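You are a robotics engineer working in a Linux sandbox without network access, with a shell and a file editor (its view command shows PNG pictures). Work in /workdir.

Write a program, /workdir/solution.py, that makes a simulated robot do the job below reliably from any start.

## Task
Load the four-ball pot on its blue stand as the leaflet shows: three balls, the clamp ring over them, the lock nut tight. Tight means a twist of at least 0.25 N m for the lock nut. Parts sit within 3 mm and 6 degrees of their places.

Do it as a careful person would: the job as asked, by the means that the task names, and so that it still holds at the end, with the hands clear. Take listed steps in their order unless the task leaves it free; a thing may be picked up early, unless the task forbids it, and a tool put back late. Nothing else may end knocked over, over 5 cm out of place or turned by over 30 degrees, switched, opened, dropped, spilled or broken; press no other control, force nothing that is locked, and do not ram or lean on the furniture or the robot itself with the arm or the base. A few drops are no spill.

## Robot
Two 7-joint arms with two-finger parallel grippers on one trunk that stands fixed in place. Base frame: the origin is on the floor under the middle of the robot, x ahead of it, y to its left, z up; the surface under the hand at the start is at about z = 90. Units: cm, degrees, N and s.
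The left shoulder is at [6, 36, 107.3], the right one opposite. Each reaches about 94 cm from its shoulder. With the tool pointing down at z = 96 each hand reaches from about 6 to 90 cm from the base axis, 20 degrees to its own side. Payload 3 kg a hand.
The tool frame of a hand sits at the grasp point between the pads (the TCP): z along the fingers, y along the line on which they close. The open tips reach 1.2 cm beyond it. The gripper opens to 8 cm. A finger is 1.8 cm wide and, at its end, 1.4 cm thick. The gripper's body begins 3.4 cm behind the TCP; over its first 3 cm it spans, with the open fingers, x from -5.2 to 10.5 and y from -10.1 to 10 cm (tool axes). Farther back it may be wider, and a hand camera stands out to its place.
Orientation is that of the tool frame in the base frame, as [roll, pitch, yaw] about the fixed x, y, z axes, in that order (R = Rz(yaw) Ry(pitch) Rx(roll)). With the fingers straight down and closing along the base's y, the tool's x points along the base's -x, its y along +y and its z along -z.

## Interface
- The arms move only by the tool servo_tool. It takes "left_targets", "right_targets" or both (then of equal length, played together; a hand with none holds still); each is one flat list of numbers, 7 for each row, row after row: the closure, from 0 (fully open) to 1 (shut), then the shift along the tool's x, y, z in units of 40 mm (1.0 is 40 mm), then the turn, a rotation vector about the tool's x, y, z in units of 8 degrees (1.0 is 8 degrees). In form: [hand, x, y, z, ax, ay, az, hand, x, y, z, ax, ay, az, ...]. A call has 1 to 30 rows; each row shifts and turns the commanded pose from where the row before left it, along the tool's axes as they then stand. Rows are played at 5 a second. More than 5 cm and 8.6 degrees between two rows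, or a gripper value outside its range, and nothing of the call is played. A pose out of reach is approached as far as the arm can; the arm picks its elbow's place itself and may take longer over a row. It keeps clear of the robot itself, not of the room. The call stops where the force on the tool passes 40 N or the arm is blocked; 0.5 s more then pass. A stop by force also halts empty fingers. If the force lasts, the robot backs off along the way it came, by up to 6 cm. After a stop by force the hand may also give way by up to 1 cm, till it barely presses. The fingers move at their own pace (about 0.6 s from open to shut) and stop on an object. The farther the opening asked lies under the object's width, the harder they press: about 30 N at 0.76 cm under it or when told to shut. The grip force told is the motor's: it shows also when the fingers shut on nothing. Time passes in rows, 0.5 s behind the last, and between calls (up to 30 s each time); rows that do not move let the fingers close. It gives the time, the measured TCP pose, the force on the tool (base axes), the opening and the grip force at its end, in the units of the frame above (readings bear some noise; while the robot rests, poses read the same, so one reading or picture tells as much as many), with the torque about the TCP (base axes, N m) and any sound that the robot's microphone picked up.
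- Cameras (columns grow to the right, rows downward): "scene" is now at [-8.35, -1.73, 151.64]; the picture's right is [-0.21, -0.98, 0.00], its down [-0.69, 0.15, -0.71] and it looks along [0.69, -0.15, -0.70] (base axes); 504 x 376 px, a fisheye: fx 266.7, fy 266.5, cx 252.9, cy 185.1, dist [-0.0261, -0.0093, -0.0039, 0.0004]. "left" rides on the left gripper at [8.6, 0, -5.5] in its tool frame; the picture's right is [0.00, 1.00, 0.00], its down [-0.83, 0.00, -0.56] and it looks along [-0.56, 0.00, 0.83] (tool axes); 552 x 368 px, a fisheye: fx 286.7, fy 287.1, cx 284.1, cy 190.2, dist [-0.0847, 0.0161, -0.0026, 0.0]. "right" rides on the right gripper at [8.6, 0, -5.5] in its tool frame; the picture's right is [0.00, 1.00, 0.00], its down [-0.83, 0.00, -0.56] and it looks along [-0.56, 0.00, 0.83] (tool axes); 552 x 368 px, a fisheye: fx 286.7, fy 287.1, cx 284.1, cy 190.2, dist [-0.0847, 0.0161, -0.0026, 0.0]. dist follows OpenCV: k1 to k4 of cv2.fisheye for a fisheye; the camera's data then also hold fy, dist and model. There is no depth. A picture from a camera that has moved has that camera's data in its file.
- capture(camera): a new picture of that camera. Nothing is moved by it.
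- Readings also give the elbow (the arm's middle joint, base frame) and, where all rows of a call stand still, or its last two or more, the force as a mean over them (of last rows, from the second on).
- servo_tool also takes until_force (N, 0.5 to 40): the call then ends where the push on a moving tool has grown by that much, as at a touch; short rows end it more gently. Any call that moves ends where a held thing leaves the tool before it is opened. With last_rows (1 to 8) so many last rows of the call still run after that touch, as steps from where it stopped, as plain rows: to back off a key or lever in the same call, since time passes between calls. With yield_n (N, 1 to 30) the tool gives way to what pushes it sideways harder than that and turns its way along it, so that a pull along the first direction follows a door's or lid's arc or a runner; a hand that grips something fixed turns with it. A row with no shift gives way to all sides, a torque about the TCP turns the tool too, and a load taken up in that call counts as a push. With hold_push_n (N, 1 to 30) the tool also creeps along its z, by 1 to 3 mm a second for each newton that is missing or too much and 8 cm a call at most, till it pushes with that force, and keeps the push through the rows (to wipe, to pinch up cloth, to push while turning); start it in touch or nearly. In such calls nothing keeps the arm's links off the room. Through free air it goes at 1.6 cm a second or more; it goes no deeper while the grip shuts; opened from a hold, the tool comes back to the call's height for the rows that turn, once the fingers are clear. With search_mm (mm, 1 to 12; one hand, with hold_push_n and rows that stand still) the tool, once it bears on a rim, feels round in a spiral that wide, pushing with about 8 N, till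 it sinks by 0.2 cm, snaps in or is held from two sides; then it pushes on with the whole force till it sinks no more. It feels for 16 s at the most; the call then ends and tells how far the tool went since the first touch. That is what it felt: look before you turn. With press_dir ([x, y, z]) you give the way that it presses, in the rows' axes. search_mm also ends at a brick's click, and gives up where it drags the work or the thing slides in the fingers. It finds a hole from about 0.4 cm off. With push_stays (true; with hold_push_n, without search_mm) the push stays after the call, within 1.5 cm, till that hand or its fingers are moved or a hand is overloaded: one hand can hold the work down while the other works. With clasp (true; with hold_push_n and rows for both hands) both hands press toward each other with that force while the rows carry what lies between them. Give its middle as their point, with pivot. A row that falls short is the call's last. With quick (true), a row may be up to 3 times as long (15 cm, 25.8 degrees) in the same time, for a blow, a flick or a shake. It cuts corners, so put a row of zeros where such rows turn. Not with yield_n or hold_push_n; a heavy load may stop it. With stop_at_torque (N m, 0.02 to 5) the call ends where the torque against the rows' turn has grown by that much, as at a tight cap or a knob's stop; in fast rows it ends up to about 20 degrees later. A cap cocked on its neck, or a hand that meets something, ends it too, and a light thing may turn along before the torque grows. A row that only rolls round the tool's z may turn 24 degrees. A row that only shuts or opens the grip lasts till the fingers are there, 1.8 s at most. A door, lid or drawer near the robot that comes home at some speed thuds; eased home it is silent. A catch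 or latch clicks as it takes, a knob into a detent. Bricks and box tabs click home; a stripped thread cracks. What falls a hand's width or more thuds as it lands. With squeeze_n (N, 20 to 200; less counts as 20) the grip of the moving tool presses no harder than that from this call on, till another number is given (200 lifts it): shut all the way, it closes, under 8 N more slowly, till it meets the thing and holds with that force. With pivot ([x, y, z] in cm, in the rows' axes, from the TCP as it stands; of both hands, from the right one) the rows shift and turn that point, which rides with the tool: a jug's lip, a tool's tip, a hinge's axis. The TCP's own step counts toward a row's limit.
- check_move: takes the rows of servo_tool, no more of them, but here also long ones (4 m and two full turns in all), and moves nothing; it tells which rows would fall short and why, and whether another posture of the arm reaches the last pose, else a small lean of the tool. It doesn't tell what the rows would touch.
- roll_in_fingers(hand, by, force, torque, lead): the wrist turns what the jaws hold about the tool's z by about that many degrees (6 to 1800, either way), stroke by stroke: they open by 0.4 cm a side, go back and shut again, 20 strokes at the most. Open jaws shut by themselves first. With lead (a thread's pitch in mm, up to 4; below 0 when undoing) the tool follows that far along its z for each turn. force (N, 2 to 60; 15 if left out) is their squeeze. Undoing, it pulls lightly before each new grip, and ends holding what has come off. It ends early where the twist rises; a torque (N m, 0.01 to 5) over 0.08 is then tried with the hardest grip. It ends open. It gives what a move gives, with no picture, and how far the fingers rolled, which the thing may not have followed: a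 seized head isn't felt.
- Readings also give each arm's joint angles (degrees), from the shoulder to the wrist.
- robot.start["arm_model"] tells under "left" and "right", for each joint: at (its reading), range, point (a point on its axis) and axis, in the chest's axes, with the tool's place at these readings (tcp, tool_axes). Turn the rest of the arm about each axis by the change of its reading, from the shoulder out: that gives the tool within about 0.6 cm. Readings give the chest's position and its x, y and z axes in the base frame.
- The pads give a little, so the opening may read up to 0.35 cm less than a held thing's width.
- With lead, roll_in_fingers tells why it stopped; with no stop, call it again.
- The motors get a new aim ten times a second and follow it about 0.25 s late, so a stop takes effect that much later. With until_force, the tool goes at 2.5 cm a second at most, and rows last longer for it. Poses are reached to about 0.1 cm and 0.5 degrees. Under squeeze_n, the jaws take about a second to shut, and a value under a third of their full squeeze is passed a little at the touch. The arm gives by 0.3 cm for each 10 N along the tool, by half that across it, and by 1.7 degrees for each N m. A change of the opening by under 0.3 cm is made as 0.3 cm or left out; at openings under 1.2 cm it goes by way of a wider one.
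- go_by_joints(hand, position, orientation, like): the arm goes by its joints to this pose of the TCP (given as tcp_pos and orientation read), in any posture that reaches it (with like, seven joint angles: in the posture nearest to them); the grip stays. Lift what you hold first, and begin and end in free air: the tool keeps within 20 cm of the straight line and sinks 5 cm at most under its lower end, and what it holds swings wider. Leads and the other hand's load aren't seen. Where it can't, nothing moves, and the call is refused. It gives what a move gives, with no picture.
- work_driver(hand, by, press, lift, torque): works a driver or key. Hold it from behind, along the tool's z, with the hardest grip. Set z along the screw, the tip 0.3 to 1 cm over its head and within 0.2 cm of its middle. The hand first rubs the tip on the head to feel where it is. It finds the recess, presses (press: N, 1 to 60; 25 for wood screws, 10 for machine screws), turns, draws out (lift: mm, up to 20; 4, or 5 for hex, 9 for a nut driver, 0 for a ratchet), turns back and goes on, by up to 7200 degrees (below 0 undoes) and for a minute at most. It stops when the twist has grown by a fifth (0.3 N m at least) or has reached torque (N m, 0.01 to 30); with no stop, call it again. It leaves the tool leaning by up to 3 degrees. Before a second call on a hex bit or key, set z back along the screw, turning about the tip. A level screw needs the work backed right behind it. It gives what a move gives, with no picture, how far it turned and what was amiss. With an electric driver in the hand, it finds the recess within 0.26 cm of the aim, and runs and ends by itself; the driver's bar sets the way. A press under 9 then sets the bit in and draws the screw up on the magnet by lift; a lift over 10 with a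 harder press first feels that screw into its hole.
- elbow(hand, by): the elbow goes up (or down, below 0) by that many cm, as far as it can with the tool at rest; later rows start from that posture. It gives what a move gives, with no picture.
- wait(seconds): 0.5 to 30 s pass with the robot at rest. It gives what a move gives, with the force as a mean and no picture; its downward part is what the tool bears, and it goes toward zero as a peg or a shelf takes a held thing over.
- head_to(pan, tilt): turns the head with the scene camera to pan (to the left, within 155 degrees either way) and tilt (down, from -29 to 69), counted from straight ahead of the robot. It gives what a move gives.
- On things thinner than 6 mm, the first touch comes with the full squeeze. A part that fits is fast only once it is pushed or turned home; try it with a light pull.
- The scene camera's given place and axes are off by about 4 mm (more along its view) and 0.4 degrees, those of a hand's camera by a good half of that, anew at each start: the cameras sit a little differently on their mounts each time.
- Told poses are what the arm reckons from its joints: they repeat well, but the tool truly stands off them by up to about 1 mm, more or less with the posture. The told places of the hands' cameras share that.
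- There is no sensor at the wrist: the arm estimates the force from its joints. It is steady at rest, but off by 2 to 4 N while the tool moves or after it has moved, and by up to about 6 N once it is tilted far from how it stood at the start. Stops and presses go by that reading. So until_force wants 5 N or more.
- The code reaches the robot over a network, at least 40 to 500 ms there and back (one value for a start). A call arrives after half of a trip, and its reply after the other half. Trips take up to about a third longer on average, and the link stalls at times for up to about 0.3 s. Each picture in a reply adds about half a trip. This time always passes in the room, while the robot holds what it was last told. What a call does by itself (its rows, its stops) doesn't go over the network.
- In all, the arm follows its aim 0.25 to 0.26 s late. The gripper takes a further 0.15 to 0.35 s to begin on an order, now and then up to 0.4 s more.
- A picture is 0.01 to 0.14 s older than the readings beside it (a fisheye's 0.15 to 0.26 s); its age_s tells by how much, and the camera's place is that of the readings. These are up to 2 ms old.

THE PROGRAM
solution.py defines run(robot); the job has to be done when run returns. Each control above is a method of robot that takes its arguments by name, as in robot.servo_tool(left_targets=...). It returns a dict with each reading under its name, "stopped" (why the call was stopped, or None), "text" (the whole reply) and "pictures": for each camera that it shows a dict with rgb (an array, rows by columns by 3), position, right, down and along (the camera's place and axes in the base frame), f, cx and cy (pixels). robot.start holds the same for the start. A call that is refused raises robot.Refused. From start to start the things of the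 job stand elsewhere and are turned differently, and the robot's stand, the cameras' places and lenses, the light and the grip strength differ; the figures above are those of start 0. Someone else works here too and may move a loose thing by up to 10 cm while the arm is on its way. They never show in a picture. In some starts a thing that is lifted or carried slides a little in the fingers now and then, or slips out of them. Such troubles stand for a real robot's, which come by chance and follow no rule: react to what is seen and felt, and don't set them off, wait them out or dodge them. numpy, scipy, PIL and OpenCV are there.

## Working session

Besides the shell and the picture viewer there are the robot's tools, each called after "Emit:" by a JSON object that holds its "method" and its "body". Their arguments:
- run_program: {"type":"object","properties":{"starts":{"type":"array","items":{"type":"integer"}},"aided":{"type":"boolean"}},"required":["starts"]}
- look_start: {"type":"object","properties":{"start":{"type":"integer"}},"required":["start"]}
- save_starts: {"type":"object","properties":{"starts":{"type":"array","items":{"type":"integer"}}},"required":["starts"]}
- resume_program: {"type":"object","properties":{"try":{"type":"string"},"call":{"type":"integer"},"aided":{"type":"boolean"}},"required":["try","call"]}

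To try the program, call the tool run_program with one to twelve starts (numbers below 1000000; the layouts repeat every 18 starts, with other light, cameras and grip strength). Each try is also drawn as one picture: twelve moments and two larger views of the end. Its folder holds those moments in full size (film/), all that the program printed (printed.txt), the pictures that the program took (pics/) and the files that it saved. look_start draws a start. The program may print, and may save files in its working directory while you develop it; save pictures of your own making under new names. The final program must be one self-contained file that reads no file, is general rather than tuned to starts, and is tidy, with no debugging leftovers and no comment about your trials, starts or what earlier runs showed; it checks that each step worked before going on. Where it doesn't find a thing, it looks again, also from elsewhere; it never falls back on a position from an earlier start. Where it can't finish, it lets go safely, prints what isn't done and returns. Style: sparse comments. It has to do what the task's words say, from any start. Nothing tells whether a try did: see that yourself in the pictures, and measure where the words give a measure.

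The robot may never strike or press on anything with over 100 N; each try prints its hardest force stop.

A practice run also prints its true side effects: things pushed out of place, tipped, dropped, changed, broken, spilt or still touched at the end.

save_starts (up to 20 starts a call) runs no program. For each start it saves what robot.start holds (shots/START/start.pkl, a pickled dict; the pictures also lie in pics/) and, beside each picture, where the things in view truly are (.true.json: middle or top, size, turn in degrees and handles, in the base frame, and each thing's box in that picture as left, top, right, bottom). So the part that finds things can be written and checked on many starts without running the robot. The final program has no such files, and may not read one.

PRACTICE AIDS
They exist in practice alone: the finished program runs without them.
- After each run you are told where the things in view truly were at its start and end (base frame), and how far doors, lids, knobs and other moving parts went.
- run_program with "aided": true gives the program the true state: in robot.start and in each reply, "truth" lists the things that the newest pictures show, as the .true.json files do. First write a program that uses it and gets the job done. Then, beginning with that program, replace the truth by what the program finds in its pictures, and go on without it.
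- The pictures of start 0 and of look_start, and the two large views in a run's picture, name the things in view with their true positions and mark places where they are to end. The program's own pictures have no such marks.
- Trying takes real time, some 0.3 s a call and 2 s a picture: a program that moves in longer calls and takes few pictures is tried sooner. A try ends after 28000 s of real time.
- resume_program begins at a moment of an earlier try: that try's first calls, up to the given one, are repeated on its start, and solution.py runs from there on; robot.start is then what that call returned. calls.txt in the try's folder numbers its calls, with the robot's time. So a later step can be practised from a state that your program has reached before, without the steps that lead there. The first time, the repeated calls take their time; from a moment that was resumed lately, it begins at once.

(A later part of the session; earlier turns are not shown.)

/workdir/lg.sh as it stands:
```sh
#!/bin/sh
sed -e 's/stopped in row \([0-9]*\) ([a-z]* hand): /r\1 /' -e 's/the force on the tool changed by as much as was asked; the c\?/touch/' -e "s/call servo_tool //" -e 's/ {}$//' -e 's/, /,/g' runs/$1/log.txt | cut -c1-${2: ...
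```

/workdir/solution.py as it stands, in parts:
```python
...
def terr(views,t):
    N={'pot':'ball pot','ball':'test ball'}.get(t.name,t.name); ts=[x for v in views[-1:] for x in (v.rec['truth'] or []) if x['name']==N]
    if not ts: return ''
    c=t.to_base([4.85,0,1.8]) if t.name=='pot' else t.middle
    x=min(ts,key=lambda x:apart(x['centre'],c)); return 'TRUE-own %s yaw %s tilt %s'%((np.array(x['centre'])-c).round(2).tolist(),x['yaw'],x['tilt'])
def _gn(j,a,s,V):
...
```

```bash
cd /workdir; for s in 19 21; do echo == $s; ./lg.sh 023_start$s 165 | grep -E "DROP|lie |MISHAP|RECOV|FAILED|rror" | sed 's/clamp //; s/lock //; s/TRUE-own/T/; s/ [0-9]*s\]/]/'; done
```

```text
== 19
[53] DROP pot d 6.7 [65.44,1.92,94.97] TRUE [65.56,-2.74,91.9] yaw -160.0 tilt 16 z [88.7,95.2]
[80] lie pot guess [65.8,-3.0,91.8] near [65.8,-2.8,91.8] -> [65.5,-2.79,92.49] yaw -159 tilt 16 sup 0.62 T [0.04,0.03,-0.11] yaw -160.0 tilt 16
[103] lie pot guess [58.7,-12.1,91.8] near [58.9,-12.1,91.8] -> [58.74,-11.98,91.71] yaw -159 tilt 0 sup 0.51 T [-0.1,-0.0,0.08] yaw -159.0 tilt 0
[103] RECOVERED 0
[121] DROP pot d 1.5 [64.16,6.82,99.43] TRUE [63.86,6.8,93.6] yaw 157.0 tilt 0 z [91.8,95.4]
[148] lie pot guess [63.8,6.8,93.8] near [63.8,7.5,93.6] -> [63.79,6.95,93.62] yaw 157 tilt 0 sup 0.79 T [0.06,-0.17,-0.03] yaw 157.0 tilt 0
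[173] lie pot guess [48.9,14.0,91.8] near [48.6,14.0,91.8] -> [48.88,14.06,91.79] yaw 157 tilt 0 sup 0.69 T [0.08,-0.07,-0.03] yaw 157.0 tilt 0
[173] RECOVERED 0
[190] DROP pot d 6.2 [58.31,11.11,93.05] TRUE [57.65,10.71,91.8] yaw -137.0 tilt 0 z [90.0,93.6]
[218] lie pot guess [57.6,10.9,91.8] near [57.4,10.9,91.8] -> [57.64,10.84,91.84] yaw -137 tilt 0 sup 0.78 T [0.02,-0.14,-0.05] yaw -137.0 tilt 0
[218] RECOVERED 0
[266] DROP ring d 4.9 [70.59,11.27,95.79] TRUE [77.1,11.2,91.0] yaw -91.0 tilt 180 z [90.0,92.1]
[294] lie ring guess [77.1,11.2,91.0] near [77.1,11.2,91.6] -> [77.05,11.28,91.15] yaw 2 tilt 180 sup 0.72 T [0.05,-0.08,-0.15] yaw -91.0 tilt 180
[317] lie ring guess [48.6,13.1,91.9] near [49.1,13.3,91.6] -> [49.26,13.34,91.83] yaw 6 tilt 90 sup 0.84 T [0.04,-0.14,-0.03] yaw -15.0 tilt 90
[331] MISHAP the ring has slipped out of the fingers
[359] lie ring guess [50.9,17.9,91.0] near [50.9,17.6,91.0] -> [50.87,17.85,91.05] yaw 1 tilt 0 sup 0.70 T [0.03,-0.05,-0.05] yaw 15.0 tilt 0
[359] RECOVERED 1
[376] DROP ring d 2.4 [61.98,10.96,95.87] TRUE [56.6,15.3,91.0] yaw 86.0 tilt 180 z [90.0,92.1]
[404] lie ring guess [56.5,15.4,91.0] near [56.5,15.4,91.0] -> [56.5,15.34,91.1] yaw 2 tilt 180 sup 0.73 T [0.1,-0.04,-0.1] yaw 86.0 tilt 180
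[429] lie ring guess [49.1,17.0,92.0] near [49.4,16.5,91.6] -> [49.47,16.69,91.86] yaw 1 tilt 90 sup 0.91 T [0.03,-0.09,-0.06] yaw -15.0 tilt 90
[454] lie ring guess [46.5,19.9,91.3] near [46.5,19.4,91.0] -> [46.44,19.55,91.08] yaw -0 tilt 0 sup 0.71 T [0.06,-0.05,-0.08] yaw 169.0 tilt 0
[454] RECOVERED 0
[471] DROP ring d 5.4 [59.86,11.98,99.96] TRUE [50.5,11.8,91.0] yaw 9.0 tilt 180 z [90.0,92.1]
[498] lie ring guess [50.5,11.9,91.0] near [50.5,11.9,91.0] -> [50.45,11.9,91.14] yaw 4 tilt 180 sup 0.74 T [0.05,-0.1,-0.14] yaw 9.0 tilt 180
[523] lie ring guess [49.2,15.0,91.9] near [49.2,14.7,91.6] -> [49.29,14.71,91.89] yaw 7 tilt 90 sup 0.91 T [0.01,-0.11,-0.09] yaw -15.0 tilt 90
[548] lie ring guess [46.5,19.9,91.3] near [46.5,19.6,91.0] -> [46.39,19.76,91.02] yaw 1 tilt 1 sup 0.71 T [0.01,-0.06,-0.02] yaw -167.0 tilt 0
[548] RECOVERED 0
[565] DROP ring d 1.2 [63.92,9.54,95.95] TRUE [63.9,9.6,95.8] yaw -167.0 tilt 0 z [94.8,96.9]
[592] lie ring guess [64.2,9.5,95.0] near [64.0,9.5,95.8] -> [63.87,9.64,95.89] yaw -1 tilt 1 sup 0.64 T [0.03,-0.04,-0.09] yaw -167.0 tilt 0
[615] lie ring guess [48.9,14.0,91.1] near [48.9,14.0,91.0] -> [48.85,14.07,91.06] yaw 3 tilt 0 sup 0.72 T [0.05,-0.07,-0.06] yaw -168.0 tilt 0
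[615] RECOVERED 0
[632] DROP nut d 5.1 [60.03,6.67,95.88] TRUE [58.1,6.7,91.7] yaw 126.0 tilt 14 z [89.7,93.7]
[660] lie nut guess [58.1,6.8,91.0] near [57.9,6.6,92.2] -> [58.08,6.78,91.75] yaw 0 tilt 15 sup 0.80 T [0.02,-0.08,-0.05] yaw 126.0 tilt 14
[684] lie nut guess [51.3,-8.0,91.1] near [51.3,-8.0,91.6] -> [51.3,-8.07,91.05] yaw -4 tilt 1 sup 0.73 T [0.0,0.07,-0.05] yaw 127.0 tilt 0
[684] RECOVERED 0
[702] DROP nut d 4.9 [61.36,4.63,100.03] TRUE [60.6,3.8,92.2] yaw 133.0 tilt 0 z [91.2,93.3]
[729] lie nut guess [61.0,4.0,91.0] near [60.5,4.0,92.8] -> [60.57,3.89,92.26] yaw -5 tilt 1 sup 0.85 T [0.03,-0.09,-0.06] yaw 133.0 tilt 0
[753] lie nut guess [51.4,-8.0,91.1] near [51.4,-8.0,91.6] -> [51.26,-8.1,91.06] yaw -2 tilt 0 sup 0.76 T [0.04,-0.0,-0.06] yaw 133.0 tilt 0
[753] RECOVERED 0
== 21
[53] DROP pot d 2.0 [65.45,-8.26,94.92] TRUE [64.82,-8.75,92.7] yaw -89.0 tilt 13 z [89.2,96.3]
[80] lie pot guess [66.0,-8.5,91.8] near [65.2,-8.5,91.8] -> [64.89,-8.76,93.8] yaw -90 tilt 13 sup 0.72 T [-0.06,-0.1,-0.08] yaw -89.0 tilt 13
[103] lie pot guess [51.4,-8.0,91.8] near [51.1,-8.0,91.8] -> [51.35,-7.96,91.79] yaw -90 tilt 1 sup 0.64 T [0.02,0.01,-0.01] yaw -90.0 tilt 0
[103] RECOVERED 0
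[120] DROP pot d 2.3 [62.71,-6.27,93.93] TRUE [62.7,-6.35,93.6] yaw -90.0 tilt 0 z [91.8,95.4]
[148] lie pot guess [62.8,-6.2,93.8] near [63.0,-6.5,93.6] -> [62.67,-6.3,93.69] yaw -90 tilt 0 sup 0.65 T [0.03,-0.05,-0.06] yaw -90.0 tilt 0
[171] lie pot guess [51.4,-6.0,91.8] near [51.6,-6.0,91.8] -> [51.43,-5.92,91.84] yaw -91 tilt 1 sup 0.65 T [-0.01,-0.03,-0.04] yaw -92.0 tilt 0
[171] RECOVERED 0
[188] DROP pot d 1.2 [59.71,-5.89,93.07] TRUE [56.48,-5.85,91.8] yaw -91.0 tilt 0 z [90.0,93.6]
[216] lie pot guess [56.5,-5.8,91.8] near [56.7,-5.8,91.8] -> [56.54,-5.85,91.82] yaw -91 tilt 1 sup 0.65 T [-0.03,-0.0,-0.05] yaw -91.0 tilt 0
[216] RECOVERED 0
[265] DROP ring d 6.2 [63.49,1.1,95.12] TRUE [58.2,3.2,91.0] yaw 29.0 tilt 0 z [90.0,92.1]
[293] lie ring guess [58.3,3.2,91.0] near [58.3,3.2,91.6] -> [58.22,3.23,91.25] yaw -1 tilt 1 sup 0.67 T [-0.02,-0.03,-0.25] yaw 29.0 tilt 0
[293] RECOVERED 0
[311] DROP ring d 7.2 [60.37,0.52,94.33] TRUE [59.4,3.5,91.0] yaw 29.0 tilt 0 z [90.0,92.1]
[340] lie ring guess [59.3,3.5,91.0] near [59.3,3.5,91.6] -> [59.35,3.48,91.2] yaw 8 tilt 1 sup 0.64 T [0.05,0.02,-0.2] yaw 29.0 tilt 0
[340] RECOVERED 0
[358] DROP ring d 1.6 [62.01,-0.74,95.54] TRUE [64.0,1.4,91.4] yaw 44.0 tilt 12 z [90.0,92.9]
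[387] lie ring guess [64.2,1.4,91.0] near [64.0,1.2,91.6] -> [63.97,1.45,91.51] yaw 4 tilt 15 sup 0.47 T [0.03,-0.05,-0.11] yaw 44.0 tilt 12
[411] lie ring guess [51.4,-4.1,91.1] near [51.4,-4.3,91.0] -> [51.33,-4.11,91.12] yaw 1 tilt 1 sup 0.80 T [-0.03,0.01,-0.12] yaw 43.0 tilt 0
[411] RECOVERED 0
[428] DROP ring d 5.6 [59.49,-5.05,95.77] TRUE [50.1,-5.3,91.0] yaw 137.0 tilt 180 z [90.0,92.1]
[456] lie ring guess [50.1,-5.3,91.0] near [50.1,-5.3,91.6] -> [50.12,-5.24,91.08] yaw -8 tilt 179 sup 0.78 T [-0.02,-0.06,-0.08] yaw 137.0 tilt 18
[479] lie ring guess [52.3,-5.5,91.9] near [51.8,-5.7,91.0] -> [51.76,-5.41,91.89] yaw -10 tilt 90 sup 0.77 T [-0.06,0.01,-0.09] yaw 120.0 tilt 90
[504] lie ring guess [51.5,-5.9,91.4] near [51.7,-6.2,91.6] -> [51.55,-6.02,91.06] yaw 1 tilt 0 sup 0.80 T [-0.05,0.02,-0.06] yaw 78.0 tilt 0
[504] RECOVERED 0
[521] DROP nut d 3.6 [66.53,-10.43,95.79] TRUE [67.3,-11.8,93.2] yaw -59.0 tilt 22 z [90.8,95.6]
[549] lie nut guess [67.2,-11.8,93.0] near [67.2,-11.8,93.4] -> [67.32,-11.79,93.23] yaw -3 tilt 23 sup 0.77 T [-0.02,-0.01,-0.03] yaw -59.0 tilt 22
[559] MISHAP a finger met something on the way to the nut
[587] lie nut guess [67.2,-12.0,93.0] near [67.2,-11.8,93.4] -> [67.33,-11.77,93.17] yaw 1 tilt 22 sup 0.81 T [-0.03,-0.03,0.03] yaw -58.0 tilt 22
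[610] lie nut guess [51.4,-15.9,91.1] near [51.1,-15.9,91.6] -> [51.37,-15.91,90.98] yaw -1 tilt 0 sup 0.79 T [-0.07,0.01,0.02] yaw -41.0 tilt 0
[610] RECOVERED 1
[627] DROP nut d 1.8 [63.22,-7.38,95.7] TRUE [54.0,-14.7,91.0] yaw -59.0 tilt 180 z [90.0,92.1]
[655] lie nut guess [54.0,-14.7,91.0] near [54.0,-14.7,91.0] -> [54.08,-14.71,91.05] yaw -3 tilt 177 sup 0.64 T [-0.08,0.01,-0.05] yaw -59.0 tilt 1
[678] lie nut guess [50.7,-15.2,92.9] near [51.2,-15.4,92.2] -> [51.18,-15.46,92.9] yaw 11 tilt 90 sup 0.79 T [0.02,-0.04,-0.1] yaw -136.0 tilt 90
[678] MISHAP the nut can't be taken where it lies
[705] lie nut guess [51.2,-15.5,92.0] near [51.2,-15.2,91.6] -> [51.18,-15.52,92.93] yaw 4 tilt 91 sup 0.72 T [0.02,0.02,-0.13] yaw -136.0 tilt 90
[728] lie nut guess [51.2,-16.0,91.5] near [51.0,-16.0,91.6] -> [51.03,-15.77,91.02] yaw -2 tilt 1 sup 0.68 T [-0.03,-0.03,-0.02] yaw 147.0 tilt 0
[728] RECOVERED 1
```

```bash
cd /workdir && cat mk.sh && wc -l src/* && cat src/a_head.py src/b_view.py
```

```text
#!/bin/sh
cd /workdir; cat src/[a-z]_*.py > final.py; cat final.py src/hooks.txt $@ > solution.py; python3 -c "import solution"
   67 src/a_head.py
  121 src/b_view.py
  477 src/c_shapes.py
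   57 src/collect_main.py
  148 src/d_arm.py
  117 src/e_plan.py
   42 src/explore_base.py
  424 src/f_job.py
   78 src/hooks.txt
   27 src/x_drop.txt
   44 src/x_exp1.txt
   44 src/x_exp2.txt
   22 src/x_flip.txt
   12 src/x_main.txt
 1680 total
"""Loads the four-ball pot on its stand: pot, three balls, clamp ring, lock nut.

Lengths are in cm and angles in degrees. Parts are found by colour and measured by fitting
their edges to the pictures of the hand cameras, which are calibrated on the stand.
"""
from itertools import islice, product

import cv2
import numpy as np
from scipy import ndimage
from scipy.optimize import least_squares
from scipy.spatial.transform import Rotation

TABLE = 90.0
BALL = 0.635                            # radius
PLATE = 1.2                             # height of the stand's plate
WELL, RIM = 2.0, 3.6                    # the pot's floor and top, over its foot
RING_HOME = 2.5                         # the clamp ring's foot over the pot's
NUT_HOME = 3.0                          # the tight nut's foot over the pot's
TWIST = 0.45                            # N m, for the lock nut
TIP = 1.2                               # the finger tips' reach beyond the TCP
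HOVER = 5.5                             # the hand's height over a grasp while it takes a last look
RELEASE = 1.0                           # how far the jaws open to let go
TOPPLED = 40.0                          # a tilt beyond which a part doesn't count as standing
HOPS = 0.15 * np.array([(0, 0), (-1, 0), (1, 0), (0, 1), (0, -1), (-2, 0), (2, 0), (0, 2), (0, -2)]) - (0.05, 0.0)
CAMERA = np.array([8.6, 0.0, -5.5])     # in the tool frame
UP = np.array([0.0, 0.0, 1.0])
MOVES = np.diag([3.0, 3.0, 1.0, 20.0, 6.0, 6.0])  # likely changes of x, y, z, yaw and tilt
FLIP = np.diag([-1.0, 1.0, -1.0])       # the tool's axes with the fingers straight down


class Mishap(Exception):
    """A step went wrong; it may work after a new look."""


def rot(vector):
    return Rotation.from_rotvec(vector, degrees=True).as_matrix()


def spin(yaw):
    return rot([0.0, 0.0, yaw])


def heading(angle):
    return np.array([np.cos(np.radians(angle)), np.sin(np.radians(angle))])


def bearing(v):
    return np.degrees(np.arctan2(v[1], v[0]))


def wrap(angle):
    return (angle + 180.0) % 360.0 - 180.0


def apart(a, b):
    return float(np.hypot(a[0] - b[0], a[1] - b[1]))


def at(xy, z):
    return np.array([xy[0], xy[1], z], float)


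def unit(v):
    return v / (np.linalg.norm(v, axis=-1, keepdims=True) + 1e-12)


# ---------------------------------------------------------------- pictures

def sample(image, uv):
    """Bilinear values of an image at pixel positions of any shape."""
    flat = np.asarray(uv, np.float32).reshape(-1, 2)
    padded = np.pad(flat, ((0, -len(flat) % 1024), (0, 0))).reshape(-1, 1024, 2)
    out = cv2.remap(image, padded, None, cv2.INTER_LINEAR, borderMode=cv2.BORDER_REPLICATE)
    return out.reshape(-1, *image.shape[2:])[:len(flat)].reshape(uv.shape[:-1] + image.shape[2:])


def box(lo, hi, counts=(2, 2, 2)):
    axes = [np.linspace(a, b, n) for a, b, n in zip(lo, hi, counts)]
    return np.stack(np.meshgrid(*axes, indexing='ij'), -1).reshape(-1, 3)


class View:
    """A fisheye picture. `mount` is the camera's calibration (shift, turn), shared by its pictures."""

    def __init__(self, picture, mount, tool, opening):
        self.mount = mount
        self.told_place = np.array(picture['position'], float)
        u, _, vt = np.linalg.svd(np.array([picture[k] for k in ('right', 'down', 'along')], float).T)
        self.told_axes = u @ vt
        self.f = np.array([picture['f'], picture.get('fy', picture['f'])])
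        self.centre = np.array([picture['cx'], picture['cy']])
        self.dist = np.array(picture['dist'], float)
        self.rgb = np.ascontiguousarray(picture['rgb'][..., :3])
        self.valid = self.free_pixels(tool, opening)
        colour = self.rgb.astype(np.float32)
        colour = cv2.GaussianBlur(colour / self.bench_colour(colour), (0, 0), 0.6)
        red, green, blue = cv2.split(colour)
        self.grey = np.minimum(colour.mean(2), 1.3)
        self.shade = np.log(self.grey + 0.05) / 5
        self.blue = blue - red
        self.gold = (red + green) / 2 - blue
        self.vivid = np.clip(np.ptp(colour, axis=2) / (self.grey + 0.1) / 0.3 - 1, 0, 1)
        self.cues = self.colour_cues()

    @property
    def place(self):
        return self.told_place + self.told_axes @ self.mount[:3]

    @property
    def axes(self):
        return self.told_axes @ rot(self.mount[3:])

    def bend(self, angle):
        return angle * (1 + angle ** 2 * np.polyval(self.dist[::-1], angle ** 2))

    def project(self, points):
        q = (np.asarray(points, float) - self.place) @ self.axes
        r = np.hypot(q[..., 0], q[..., 1]) + 1e-12
        angle = np.minimum(np.arctan2(r, q[..., 2]), 1.5)
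        return q[..., :2] * (self.bend(angle) / r)[..., None] * self.f + self.centre

    def ray(self, uv):
        m = (np.asarray(uv, float) - self.centre) / self.f
        d = np.hypot(m[..., 0], m[..., 1]) + 1e-12
        angles = np.linspace(0, 1.5, 400)
        angle = np.interp(d, self.bend(angles), angles)
        q = np.concatenate([m * (np.sin(angle) / d)[..., None], np.cos(angle)[..., None]], -1)
        return q @ self.axes.T

    def on_level(self, uv, z):
        ray = self.ray(uv)
        return self.place + ray * ((z - self.place[2]) / np.minimum(ray[..., 2], -1e-3))[..., None]

    def sees(self, uv):
        h, w = self.valid.shape
        u, v = np.round(uv[..., 0]).astype(int), np.round(uv[..., 1]).astype(int)
        return self.valid[np.clip(v, 0, h - 1), np.clip(u, 0, w - 1)]

    def free_pixels(self, tool, opening):
        """Pixels inside the lens's circle that the camera's own hand doesn't cover."""
        dark = cv2.blur(self.rgb.max(2), (5, 5)) < 12
        labels, _ = ndimage.label(dark)
        corners = labels[[0, 0, -1, -1], [0, -1, 0, -1]]
        hidden = cv2.dilate(np.isin(labels, corners[corners > 0]).astype(np.uint8), np.ones((13, 13), np.uint8))
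        hidden[:2] = hidden[-2:] = hidden[:, :2] = hidden[:, -2:] = 1
        half = opening / 2
        blocks = [((-3.0, y, -6.0), (2.0, y + 3.0, -3.4)) for y in np.arange(-10.5, 10, 3.0)]
        for side in (-1, 1):
            blocks.append(((-1.0, side * half, -1.2), (1.0, side * (half + 1.6), 1.2)))
            blocks.append(((-1.3, side * (half + 0.6), -3.6), (1.3, side * (half + 3.0), -0.6)))
        return (hidden == 0) & self.uncovered([tool[0] + box(lo, hi, (2, 5, 2)) @ tool[1].T for lo, hi in blocks], 3)

    def colour_cues(self):
        """How much each pixel looks like each kind of surface, about 0 to 1."""
        tint = cv2.GaussianBlur(self.gold / (self.grey + 0.1), (0, 0), 0.8)
        blue, brass = np.clip(-tint / 0.2 - 0.7, 0, 1), np.clip(tint / 0.2 - 1, 0, 1)
        plain = (1 - blue) * (1 - brass)
        black = np.clip((0.45 - self.grey) / 0.2, 0, 1) * plain
        busy = self.texture()[0]
        return dict(blue=blue, brass=brass, black=black, busy=busy, steel=busy * plain,
                    cream=np.clip(tint / 0.1, -0.7, 1.5) * plain)

    def texture(self, shown=1.0):
        """Edges of any kind, and speckle: edges in all directions at once, as on a chrome ball."""
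        dx, dy = np.array(np.gradient(np.log(self.grey + 0.1))) * shown / 0.06
        xx, xy, yy = (cv2.GaussianBlur(m.astype(np.float32), (0, 0), 2.0) for m in (dx * dx, dx * dy, dy * dy))
        least = np.maximum((xx + yy) / 2 - np.hypot((xx - yy) / 2, xy), 0)
        return np.minimum(np.sqrt(xx + yy), 1.0), np.minimum(np.sqrt(least), 2.0)

    def uncovered(self, hulls, margin=2):
        """Pixels that show none of the given convex solids."""
        covered = np.zeros(self.rgb.shape[:2], np.uint8)
        for points in hulls:
            points = points[(points - self.place) @ self.axes[:, 2] > 1.0]
            if len(points):
                cv2.fillConvexPoly(covered, cv2.convexHull(self.project(points).round().astype(np.int32)), 1)
        return cv2.dilate(covered, np.ones((2 * margin + 1,) * 2, np.uint8)) == 0

    def bench_colour(self, colour):
        uv = np.stack(np.meshgrid(np.arange(0, colour.shape[1], 4), np.arange(0, colour.shape[0], 4)), -1)
        spot = self.on_level(uv, TABLE)
        bench = self.sees(uv) & (abs(spot[..., 0] - 57) < 22) & (abs(spot[..., 1]) < 48)
        values = colour[::4, ::4][bench if bench.sum() > 200 else self.sees(uv)]
        level = values.mean(1)
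        return np.median(values[level >= np.percentile(level, 35)], axis=0) + 1
```

```bash
cd /workdir && cat src/c_shapes.py
```

```text
# ---------------------------------------------------------------- things

def circle(radius, height, centre=(0.0, 0.0), count=48):
    """Edge points as rows of place, tangent and outward direction."""
    angle = np.linspace(0, 2 * np.pi, count, endpoint=False)
    out = np.stack([np.cos(angle), np.sin(angle), 0 * angle], 1)
    return np.stack([at(centre, height) + radius * out, np.cross(UP, out), out], 1)


def line(a, b, out, count=10):
    points = np.linspace(a, b, count)
    return np.stack([points, 0 * points + unit(points[-1] - points[0]), 0 * points + out], 1)


def facing(edge, eye, least=0.0):
    return np.einsum('ij,ij->i', unit((eye - edge[:, 0])[:, :2]), edge[:, 2, :2]) > least


def near_side(edge, eye, least=0.0):
    return edge[facing(edge, eye, least)]


def far_side(edge, eye, least=0.0):
    return edge[~facing(edge, eye, least)]


def rod_sides(start, end, radius, height, eye):
    side = unit(np.cross([1.0, 0.0, 0.0], eye - height * UP))
    return np.concatenate([line([start, 0, height] + s * radius, [end, 0, height] + s * radius, s, 8)
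                           for s in (side, -side)])


class Thing:
    """A rigid thing, with `p` in its foot.

    width: between the jaws; hold: the TCP's height over the foot; deck: the height of a flat top.
    discs: (x, y, inner radius, outer radius, top); slabs: (from x, to x, half width, top).
    patterns(points): (cue, its height, where the cue is high, where it is low).
    edges(eye): (edge points, channel, 1 where the channel is higher inside, -1 where lower, 0 for either).
    """
    discs = slabs = ()
    deck = approach = 0.0
    moves = MOVES[:2]
    yaws = (0.0,)

    def __init__(self, p, yaw=0.0, tilt=(0.0, 0.0), likeness=0.0):
        self.state = np.array([*p, yaw, *tilt], float)
        self.likeness, self.support = likeness, 0.0

    @property
    def p(self):
        return self.state[:3]

    @property
    def yaw(self):
        return self.state[3]

    @property
    def tilt(self):
        return float(np.linalg.norm(self.state[4:]))

    @property
    def middle(self):
        return self.to_base(self.height / 2 * UP)

    @property
    def R(self):
        return rot([*self.state[4:], 0.0]) @ spin(self.yaw)

    def to_base(self, points):
        return np.asarray(points, float) @ self.R.T + self.p

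    def to_own(self, points):
        return (points - self.p) @ self.R

    def columns(self, points):
        """For each solid: the level distance of points from it, their height over its top, and that top."""
        x, y, z = np.moveaxis(self.to_own(points), -1, 0)
        for cx, cy, inner, outer, top in self.discs:
            r = np.hypot(x - cx, y - cy)
            yield (np.maximum(r - outer, inner - r) if inner else r - outer), z - top, top
        for start, end, half, top in self.slabs:
            yield np.maximum(np.maximum(start - x, x - end), abs(y) - half), z - top, top

    def beside(self, points):
        return np.min([level for level, _, _ in self.columns(points)], 0)

    def gap(self, points, floor=0.0):
        """The distance of points from those solids that rise above the floor."""
        return np.min([np.max([level, over, -over - top], 0) + 99.0 * (self.p[2] + top < floor + 0.05)
                       for level, over, top in self.columns(points)], 0)

    def outer_points(self):
        discs = [circle(r, z, (x, y), 16)[:, 0] for x, y, _, outer, top in self.discs[:1]
                 for r, z in ((outer / 2, 0.0), (outer, 0.0), (outer, top))]
        slabs = [box((start, -half, 0.7), (end, half, 0.7), (9, 2, 1)) for start, end, half, _ in self.slabs]
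        return np.concatenate(discs + slabs)

    def lowest(self):
        return self.to_base(self.outer_points())[:, 2].min()

    def tilted(self, tilt):
        """A copy at another tilt, with its middle in the same place."""
        other = type(self)(self.p, self.yaw, tilt)
        other.state[:3] += self.middle - other.middle
        return other

    def hulls(self):
        """Convex solids that hide what lies behind them and can't carry a ball."""
        discs = [np.concatenate([circle(outer, z, (x, y), 16)[:, 0] for z in (0.0, top)])
                 for x, y, inner, outer, top in self.discs if not inner]
        slabs = [box((start, -half, 0.7), (end, half, top), (4, 2, 2)) for start, end, half, top in self.slabs]
        return [self.to_base(points) for points in discs + ([] if self.deck else slabs)]

    def masks(self, points):
        gap = self.beside(points)
        return gap < -0.1, (gap > 0.5) & (gap < 1.6)


class Stand(Thing):
    name, deck = 'stand', PLATE
    moves, yaws = MOVES[[0, 1, 3]], range(-180, 180, 5)
    pins, screws = ((7.0, -0.92), (7.0, 0.92)), ((-6.2, 0.0), (10.7, 0.0))
    discs = ((0, 0, 2.88, 3.5, 1.8), *((*pin, 0, 0.42, 3.85) for pin in pins), *((*s, 0, 0.48, 0.7) for s in screws))
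    slabs = ((-5.0, 9.5, 4.5, PLATE), (-7.2, 11.7, 1.25, 0.4))

    def patterns(self, points):
        inside, around = self.masks(points)
        seat = abs(np.linalg.norm(points - self.p, axis=-1) - 3.2) < 0.3
        return [('blue', PLATE, inside & ~seat, around | seat)]

    def edges(self, eye):
        def sides(inset, z):
            return np.concatenate(
                [line([-4.4, s * (4.5 - inset), z], [8.9, s * (4.5 - inset), z], [0, s, 0], 20) for s in (-1, 1)] +
                [line([x, s * 1.9, z], [x, s * 4.0, z], [np.sign(x), 0, 0], 6)
                 for s in (-1, 1) for x in (inset - 5.0, 9.5 - inset)])
        return ([(near_side(sides(0.1, 0.0), eye), 'blue', 1), (far_side(sides(0.03, 1.13), eye), 'grey', -1),
                 (circle(3.5, 1.8), 'grey', 1), (circle(2.88, 1.6, count=24), 'grey', -1)] +
                [(circle(0.38, 3.85, pin, 10), 'grey', 1) for pin in self.pins] +
                [(circle(0.46, 0.7, screw, 10), 'grey', 1) for screw in self.screws])


class Leaflet(Thing):
    """A tent of card; `p` is the middle of its front edge."""
    name = 'leaflet'
    moves, yaws = MOVES[[0, 3]], range(-30, 31, 2)
    slabs = ((-0.3, 19.5, 23.5, 26.5),)

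    def hulls(self):
        return [self.to_base([[x, y + dy, z] for x, z in ((-0.3, 0), (4.5, 13), (9.5, 26.5), (19.5, 0)) for dy in (0, 6)])
                for y in np.arange(-24, 24, 6)]

    def gap(self, points, floor=0.0):
        x, y, z = np.moveaxis(self.to_own(points), -1, 0)
        return np.max([0.34 * z - 0.94 * (x + 0.5), abs(y) - 23.5, x - 19.5, z - 27.0], 0)

    def patterns(self, points):
        x, y, _ = np.moveaxis(self.to_own(points), -1, 0)
        inside = (x > 0.4) & (x < 2.5) & (abs(y) < 21)
        return [('cream', 0.0, inside, (abs(x) < 2.5) & (abs(y) < 24) & ~inside),
                ('busy', 0.0, (abs(x - 0.4) < 0.6) & (abs(y) < 21), (abs(x + 1) < 2) & (abs(y) < 25) & (x < -1))]

    def edges(self, eye):
        return [(line([0.4, -20, 0], [0.4, 20, 0], [-1, 0, 0], 50), 'grey', 1)]


class Rest(Thing):
    name, deck = 'ball rest', 1.0
    moves, yaws = MOVES[[0, 1, 3]], range(-90, 90, 5)
    tees = ((-4.0, 0.0), (0.0, 0.0), (4.0, 0.0))
    discs = tuple((*tee, 0, 0.55, 2.0) for tee in tees)
    slabs = ((-6.25, 6.25, 2.0, 1.0),)

    def patterns(self, points):
        gap = self.beside(points)
        return [('cream', 1.0, *self.masks(points)), ('busy', 1.0, abs(gap) < 0.25, abs(abs(gap) - 1.0) < 0.2)]

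    def edges(self, eye):
        sides = [line([-5.8, 2 * s, 1], [5.8, 2 * s, 1], [0, s, 0], 16) for s in (-1, 1)]
        ends = [line([6.25 * s, -1.6, 1], [6.25 * s, 1.6, 1], [s, 0, 0], 8) for s in (-1, 1)]
        return [(np.concatenate(sides + ends), 'grey', 1)]


class Pot(Thing):
    """Held by its neck with the jaws in line with the handle, whose weight then can't swing it."""
    name, width, height, hold = 'pot', 4.5, RIM, 3.5
    approach, slack = 2.7, 1.1
    tilts = list(product((0, -12, 12, -24, 24), repeat=2))
    moves, yaws = MOVES[[0, 1, 3]], range(-180, 180, 4)
    discs = ((0, 0, 0, 2.8, 2.1), (0, 0, 0, 2.25, 3.6))
    slabs = ((2.7, 8.5, 0.5, 1.9), (8.5, 12.5, 0.68, 2.1))

    def patterns(self, points):
        inside, around = self.masks(points)
        grip = self.to_own(points)[..., 0] > 8.5
        return [('steel', 2.2, inside & ~grip, around & ~grip), ('black', 1.4, inside & grip, around & grip)]

    def edges(self, eye):
        return [(near_side(circle(1.92, 3.6), eye), 'grey', -1), (far_side(circle(1.85, 3.55), eye), 'grey', -1),
                (near_side(circle(2.24, 3.55), eye, 0.3), 'grey', 1), (far_side(circle(2.24, 3.55), eye), 'grey', 0),
                (near_side(circle(2.7, 2.1), eye, 0.3), 'grey', -1), (near_side(circle(2.82, 2.0), eye, 0.3), 'grey', 1),
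                (rod_sides(4.5, 8.0, 0.44, 1.35, eye), 'grey', 0), (rod_sides(8.8, 12.2, 0.66, 1.35, eye), 'grey', -1)]


class Tube(Thing):
    """A short tube with a narrow bore in its top and a wide mouth in its foot."""
    height = 2.1
    tilts = [tilt * heading(way) for tilt, count in ((0, 1), (22, 6), (45, 12), (68, 15), (90, 16))
             for way in np.arange(count) * 360 / count]

    def patterns(self, points):
        return [(self.colour, 1.2, *self.masks(points))]

    def edges(self, eye):
        radius, foot, top = self.width / 2 - 0.03, eye[2] < 0, eye[2] > self.height
        ends = [(far_side if shown else near_side)(circle(radius, z), eye) for z, shown in ((0, foot), (self.height, top))]
        spread = np.degrees(np.arccos(radius / max(apart(eye, (0, 0)), radius)))
        sides = [at(heading(bearing(eye) + turn), 0.0) for turn in (spread, -spread) if spread > 60]
        outline = np.concatenate(ends + [line(radius * s + 0.3 * UP, radius * s + 1.8 * UP, s, 6) for s in sides])
        holes = [(circle(r, z, count=24), 'shade', -1)
                 for r, z, shown in ((self.mouth, 0, foot), (self.bore, self.height, top)) if shown]
        return [(outline, *self.contrast)] + holes

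    def mouth_seen(self, views, z):
        """Over 0 where the end at this height shows the rim of the mouth, under 0 where it is plain."""
        rims = self.to_base([circle(self.mouth + d, z, count=32)[:, 0] for d in (-0.15, 0.15)])
        steps = [np.minimum(np.ptp(sample(view.shade, view.project(rims)), axis=0), 0.1).mean() for view in views
                 if unit(self.to_own(view.place) - z * UP)[2] * (1 if z else -1) > 0.3]
        return np.mean(steps) - 0.04 if steps else 0.0


class Ring(Tube):
    name, width, hold = 'clamp ring', 3.6, 2.0
    approach, slack = 1.9, 0.45
    colour, contrast, bore, mouth = 'black', ('grey', -1), 1.0, 1.45
    discs = ((0, 0, 0, 1.8, 2.1),)


class Nut(Tube):
    name, width, hold = 'lock nut', 5.6, 1.6
    approach, slack = 1.9, 0.85
    colour, contrast, bore, mouth = 'brass', ('gold', 1), 1.19, 2.3
    discs = ((0, 0, 0, 2.8, 2.1),)


class Ball(Thing):
    name, width, height = 'ball', 2 * BALL, 2 * BALL
    discs = ((0, 0, 0, BALL, 2 * BALL),)


# ---------------------------------------------------------------- measuring

def edge_pixels(thing, view, edge):
    """Where edge points show in a picture, and their outward normals there."""
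    uv, ahead, out = view.project(thing.to_base(edge[:, 0] + 0.01 * np.array([0 * edge[:, 0], edge[:, 1], edge[:, 2]])))
    normal = unit(ahead - uv)[:, ::-1] * [1, -1]
    return uv, normal * np.sign(np.sum(normal * (out - uv), 1))[:, None]


def edge_marks(thing, view, reach):
    """Seeks each edge point of a thing along its normal. Rows: own point, normal, pixel found, strength."""
    offsets = np.arange(-reach - 1.0, reach + 1.01, 0.5)
    marks = [np.zeros((0, 8))]
    for edge, channel, sign in thing.edges(thing.to_own(view.place)):
        if not len(edge):
            continue
        uv, normal = edge_pixels(thing, view, edge)
        track = uv[:, None] + offsets[:, None] * normal[:, None]
        along = normal[:, None, ::-1] * [1, -1]
        values = sum(sample(getattr(view, channel), track + k * along) for k in (-1, 0, 1)) / 3
        fall = values[:, :-2] - values[:, 2:]
        fall = fall * sign if sign else abs(fall)
        best = 1 + np.argmax(fall[:, 1:-1] * np.exp(-0.5 * (offsets[2:-2] / reach) ** 2), 1)
        a, b, c = (fall[np.arange(len(uv)), best + k] for k in (-1, 0, 1))
        shift = offsets[1 + best] + 0.5 * np.clip(0.5 * (c - a) / np.maximum(2 * b - a - c, 1e-4), -1, 1)
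        strength = np.clip((b - 0.008) / 0.03, 0, 1)
        rows = np.column_stack([edge[:, 0], normal, uv + shift[:, None] * normal, strength])
        marks.append(rows[view.sees(track).all(1)])
    return np.concatenate(marks)


def fit(thing, views, reaches=(4, 2, 2), moves=None, mounts=()):
    """Moves a thing, and the given camera mounts, till its edges lie on those in the pictures.

    moves: the changes of the thing's state that may be mixed, one a row, each of a likely size.
    """
    moves = thing.moves if moves is None else moves
    first, first_mounts = thing.state.copy(), np.array(mounts)

    def misses(change):
        thing.state[:] = first + change[:len(moves)] @ moves
        for mount, old, values in zip(mounts, first_mounts, change[len(moves):].reshape(-1, 6)):
            mount[:] = old + 0.35 * values
        return np.concatenate([np.sum((view.project(thing.to_base(m[:, :3])) - m[:, 5:7]) * m[:, 3:5], 1)
                               for view, m in zip(views, marks)])

    thing.support, change = 0.0, np.zeros(len(moves) + 6 * len(mounts))
    for reach in reaches:
        marks = [edge_marks(thing, view, reach) for view in views]
        strength = np.concatenate([np.zeros((0, 8))] + marks)[:, 7]
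        if len(strength) < 12:
            return thing
        change = least_squares(lambda c: np.concatenate([misses(c) * strength, c]), change,
                               loss='cauchy', f_scale=reach / 4, max_nfev=12).x
        miss = misses(change)
    thing.support = float(np.mean(strength * np.exp(-0.5 * (miss / 0.8) ** 2)))
    return thing


def jump_to_edges(thing, views, shifts=((0, 0, 0),), turns=(0,), pixels=1.0):
    """Makes that shift or turn of a thing after which the pictures show most of its edges; returns how many."""
    changes = np.array([(*shift, turn) for shift in shifts for turn in turns], float)
    axes = rot([*thing.state[4:], 0.0]) @ rot((thing.yaw + changes[:, 3:]) * UP)
    score = -0.2 * abs(changes[:, 3])
    for view in views:
        for edge, channel, sign in thing.edges(thing.to_own(view.place)):
            if len(edge):
                normal = pixels * edge_pixels(thing, view, edge)[1]
                uv = view.project(edge[:, 0] @ axes.transpose(0, 2, 1) + thing.p + changes[:, None, :3])
                image = getattr(view, channel)
                fall = np.tanh((sample(image, uv - normal) - sample(image, uv + normal)) / (0.08 * pixels))
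                score += np.sum((fall * sign if sign else abs(fall)) * view.sees(uv), 1)
    thing.state[:4] += changes[np.argmax(score)]
    return score.max()


def measure(thing, views, span=1.0):
    """Finds a thing's exact place from one that is right within the span."""
    free = thing.moves.any(0)
    jump_to_edges(thing, views, box((-span, -span, 0), (span, span, 0), (21, 21, 1)) * free[:3])
    if free[3]:
        jump_to_edges(thing, views, turns=np.linspace(-12, 12, 49))
    return fit(thing, views, (3, 2, 2))


def find_lie(guess, views):
    """Finds how a part lies, at whatever tilt, from a place that is right within about 1 cm."""
    trials = [guess.tilted(tilt) for tilt in guess.tilts]
    shifts = box((-0.9, -0.9, -1.2), (0.9, 0.9, 1.2), (7, 7, 9))
    scores = [jump_to_edges(trial, views, shifts, pixels=3.0) for trial in trials]
    fits = [fit(trials[i], views, (8, 4, 3, 2), MOVES) for i in np.argsort(scores)[-8:]]
    best = max(fits, key=lambda trial: trial.support)
    if isinstance(best, Tube) and best.mouth_seen(views, best.height) > best.mouth_seen(views, 0.0):
        return fit(best.tilted(unit(best.state[4:]) * (best.tilt - 180.0)), views, (3, 2), MOVES)
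    return best


# ---------------------------------------------------------------- finding

class Patch:
    """A square grid over part of the bench."""

    def __init__(self, lo, hi, step):
        self.lo, self.step = np.array(lo[:2], float), step
        self.xy = np.stack(np.meshgrid(*(np.arange(a, b, step) for a, b in zip(lo[:2], hi[:2])), indexing='ij'), -1)

    def level(self, z):
        return np.dstack([self.xy, np.broadcast_to(z, self.xy.shape[:2])])

    def merge(self, views, images, z, part=0.4):
        """Images as they would lie at height z: a quantile over the views that see each cell."""
        points, layers = self.level(z), [np.full(self.xy.shape[:2], np.nan)]
        for view, image in zip(views, images):
            uv, ray = view.project(points), view.place - points
            near = view.sees(uv) & (np.hypot(ray[..., 0], ray[..., 1]) < 2.0 * ray[..., 2])
            layers.append(np.where(near, sample(image.astype(np.float32), uv), np.nan))
        layers = np.sort(layers, 0)
        index = (np.maximum(np.isfinite(layers).sum(0) - 1, 0) * part).astype(int)
        return np.nan_to_num(np.take_along_axis(layers, index[None], 0)[0]).astype(np.float32)

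    def ring_mean(self, image, inner, outer):
        cells = int(outer / self.step)
        r = np.hypot(*np.mgrid[-cells:cells + 1, -cells:cells + 1]) * self.step
        kernel = (r >= inner) & (r <= outer)
        return cv2.filter2D(image, -1, kernel / kernel.sum())

    def peaks(self, score, distance, count):
        score = score.copy()
        for _ in range(count):
            cell = np.unravel_index(np.argmax(score), score.shape)
            yield cell, score[cell]
            score[np.linalg.norm(self.xy - self.xy[cell], axis=-1) < distance] = -9


BENCH = Patch((32, -62), (100, 62), 0.25)


def closest(views, point, count):
    seeing = [view for view in views if view.sees(view.project(point))]
    return sorted(seeing, key=lambda view: np.linalg.norm(view.place - point))[:count]


def spots(kind, views, patch, others=(), floors=(0.0,)):
    """The places where the colours look most like a kind of thing that stands at one of these heights."""
    half = round((26.0 if kind is Leaflet else 14.5 if kind.slabs else 4.5) / patch.step) * patch.step
    around = Patch((-half, -half), (half + patch.step / 2,) * 2, patch.step).level(0.0)
    untaken = np.all([other.beside(patch.level(TABLE)) > 0.3 for other in others], 0)
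    layers = [[patch.merge(views, [view.cues[name] for view in views], TABLE + floor + z) * untaken
               for name, z, _, _ in kind((0, 0, 0)).patterns(around)] for floor in floors]
    score, ways = np.zeros(patch.xy.shape[:2]), np.zeros(patch.xy.shape)
    for yaw in kind.yaws:
        kernels = [high / high.sum() - low / low.sum() for _, _, high, low in kind((0, 0, 0), yaw).patterns(around)]
        for floor, cues in zip(floors, layers):
            value = np.mean([cv2.filter2D(cue, -1, kernel, borderType=cv2.BORDER_CONSTANT)
                             for cue, kernel in zip(cues, kernels)], 0)
            ways[value > score] = TABLE + floor, yaw
            score = np.maximum(score, value)
    return [kind(at(patch.xy[cell], ways[cell][0]), ways[cell][1], likeness=value)
            for cell, value in patch.peaks(score, 3.0, 6) if value > 0.12]


def candidates(kind, views, patch, others=()):
    """The likeliest places of a kind of thing on the bench, each fitted to its edges, the best first."""
    found = spots(kind, views, patch, others)
    found = [measure(thing, closest(views, thing.p + UP, 4)) for thing in found if thing.likeness > 0.6 * found[0].likeness]
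    return sorted(found, key=lambda thing: -thing.likeness * min(thing.support, 0.55))


def find_balls(views, patch, things, count=6):
    """Balls on the bench or on a flat thing, the likeliest first."""
    hulls = [hull for thing in things for hull in thing.hulls()]
    shown = [view.uncovered(hulls) & view.valid for view in views]
    speckle = [np.where(s, view.texture(s)[1], np.nan) for view, s in zip(views, shown)]
    decks = [thing for thing in things if thing.deck]
    bare = np.all([thing.beside(patch.level(TABLE)) > 0.7 for thing in things], 0)
    vivid = patch.merge(views, [np.where(s, view.vivid, np.nan) for view, s in zip(views, shown)], TABLE + 0.5, 0.25)
    best, floor = np.zeros((2, *patch.xy.shape[:2]))
    for deck in [None] + decks:
        z = TABLE + (deck.deck if deck else 0.0)
        centres = patch.level(z + BALL)
        room = np.all([thing.gap(centres) > 0.35 for thing in things], 0)
        if deck:
            room &= deck.gap(patch.level(z - 0.1)) < 0.05
        if room.any():
            cue = patch.merge(views, speckle, z + BALL + 0.15, 0.35)
            score = (patch.ring_mean(cue, 0, 0.45) - 1.5 * patch.ring_mean(cue, 1.1, 1.8)) * room
            floor[score > best] = z
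            best = np.maximum(best, score)
    best -= 4 * patch.ring_mean(vivid * bare, 0, 1.8)
    return [Ball(at(patch.xy[cell], floor[cell]), likeness=value)
            for cell, value in patch.peaks(best, 1.1, count) if value > 0.15]


def balls_in(pot, views):
    """The places of the balls in the pot's well, where each shows as a bright spot with a dark rim."""
    patch = Patch(pot.p - 1.1, pot.p + 1.11, 0.07)
    centres = patch.level(pot.p[2] + WELL + BALL)
    score = 0.0
    for view in views:
        across = unit(np.cross(view.place - pot.p, [1.0, 0.3, 0.0]))
        rays = circle(1.0, 0.0, count=16)[:, 0, :2] @ [across, unit(np.cross(view.place - pot.p, across))]
        shades = [sample(view.shade, view.project(centres[:, :, None] + 0.06 * k * rays)) for k in range(3, 11)]
        score += np.percentile(np.max(shades[:5], 0) - np.min(shades[5:], 0), 10, axis=-1) / len(views)
    score *= np.linalg.norm(patch.xy - pot.p[:2], axis=-1) < 1.05
    return [(patch.xy[cell], value) for cell, value in patch.peaks(score, 1.1, 3)]


class Clutter:
    """Whatever else stands on the bench, taken as low or tall blocks."""

    def __init__(self, views, patch, things):
        hulls = [hull for thing in things for hull in thing.hulls()]
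        busy = [np.where(view.uncovered(hulls, 4), view.cues['busy'], np.nan) for view in views]
        mask = np.all([thing.beside(patch.level(TABLE)) > 1.5 for thing in things], 0)
        self.patch, self.blocks = patch, []
        for z, top in ((0.7, 3.0), (4.5, 9.0)):
            mask = ndimage.binary_dilation(mask, iterations=4) if self.blocks else mask
            mask &= patch.merge(views, busy, TABLE + z, 0.2) > 0.4
            mask = ndimage.binary_opening(ndimage.binary_closing(mask, iterations=2), iterations=3)
            distance = ndimage.distance_transform_edt(~mask) * patch.step if mask.any() else 99.0 + mask
            self.blocks.append((distance - 0.5, TABLE + top))

    def gap(self, points, floor=0.0):
        cell = np.clip((points[..., :2] - self.patch.lo) / self.patch.step, 0, np.array(self.patch.xy.shape[:2]) - 1)
        i, j = np.moveaxis(cell.astype(int), -1, 0)
        return np.min([np.maximum(distance[i, j], points[..., 2] - top) for distance, top in self.blocks], 0)
```

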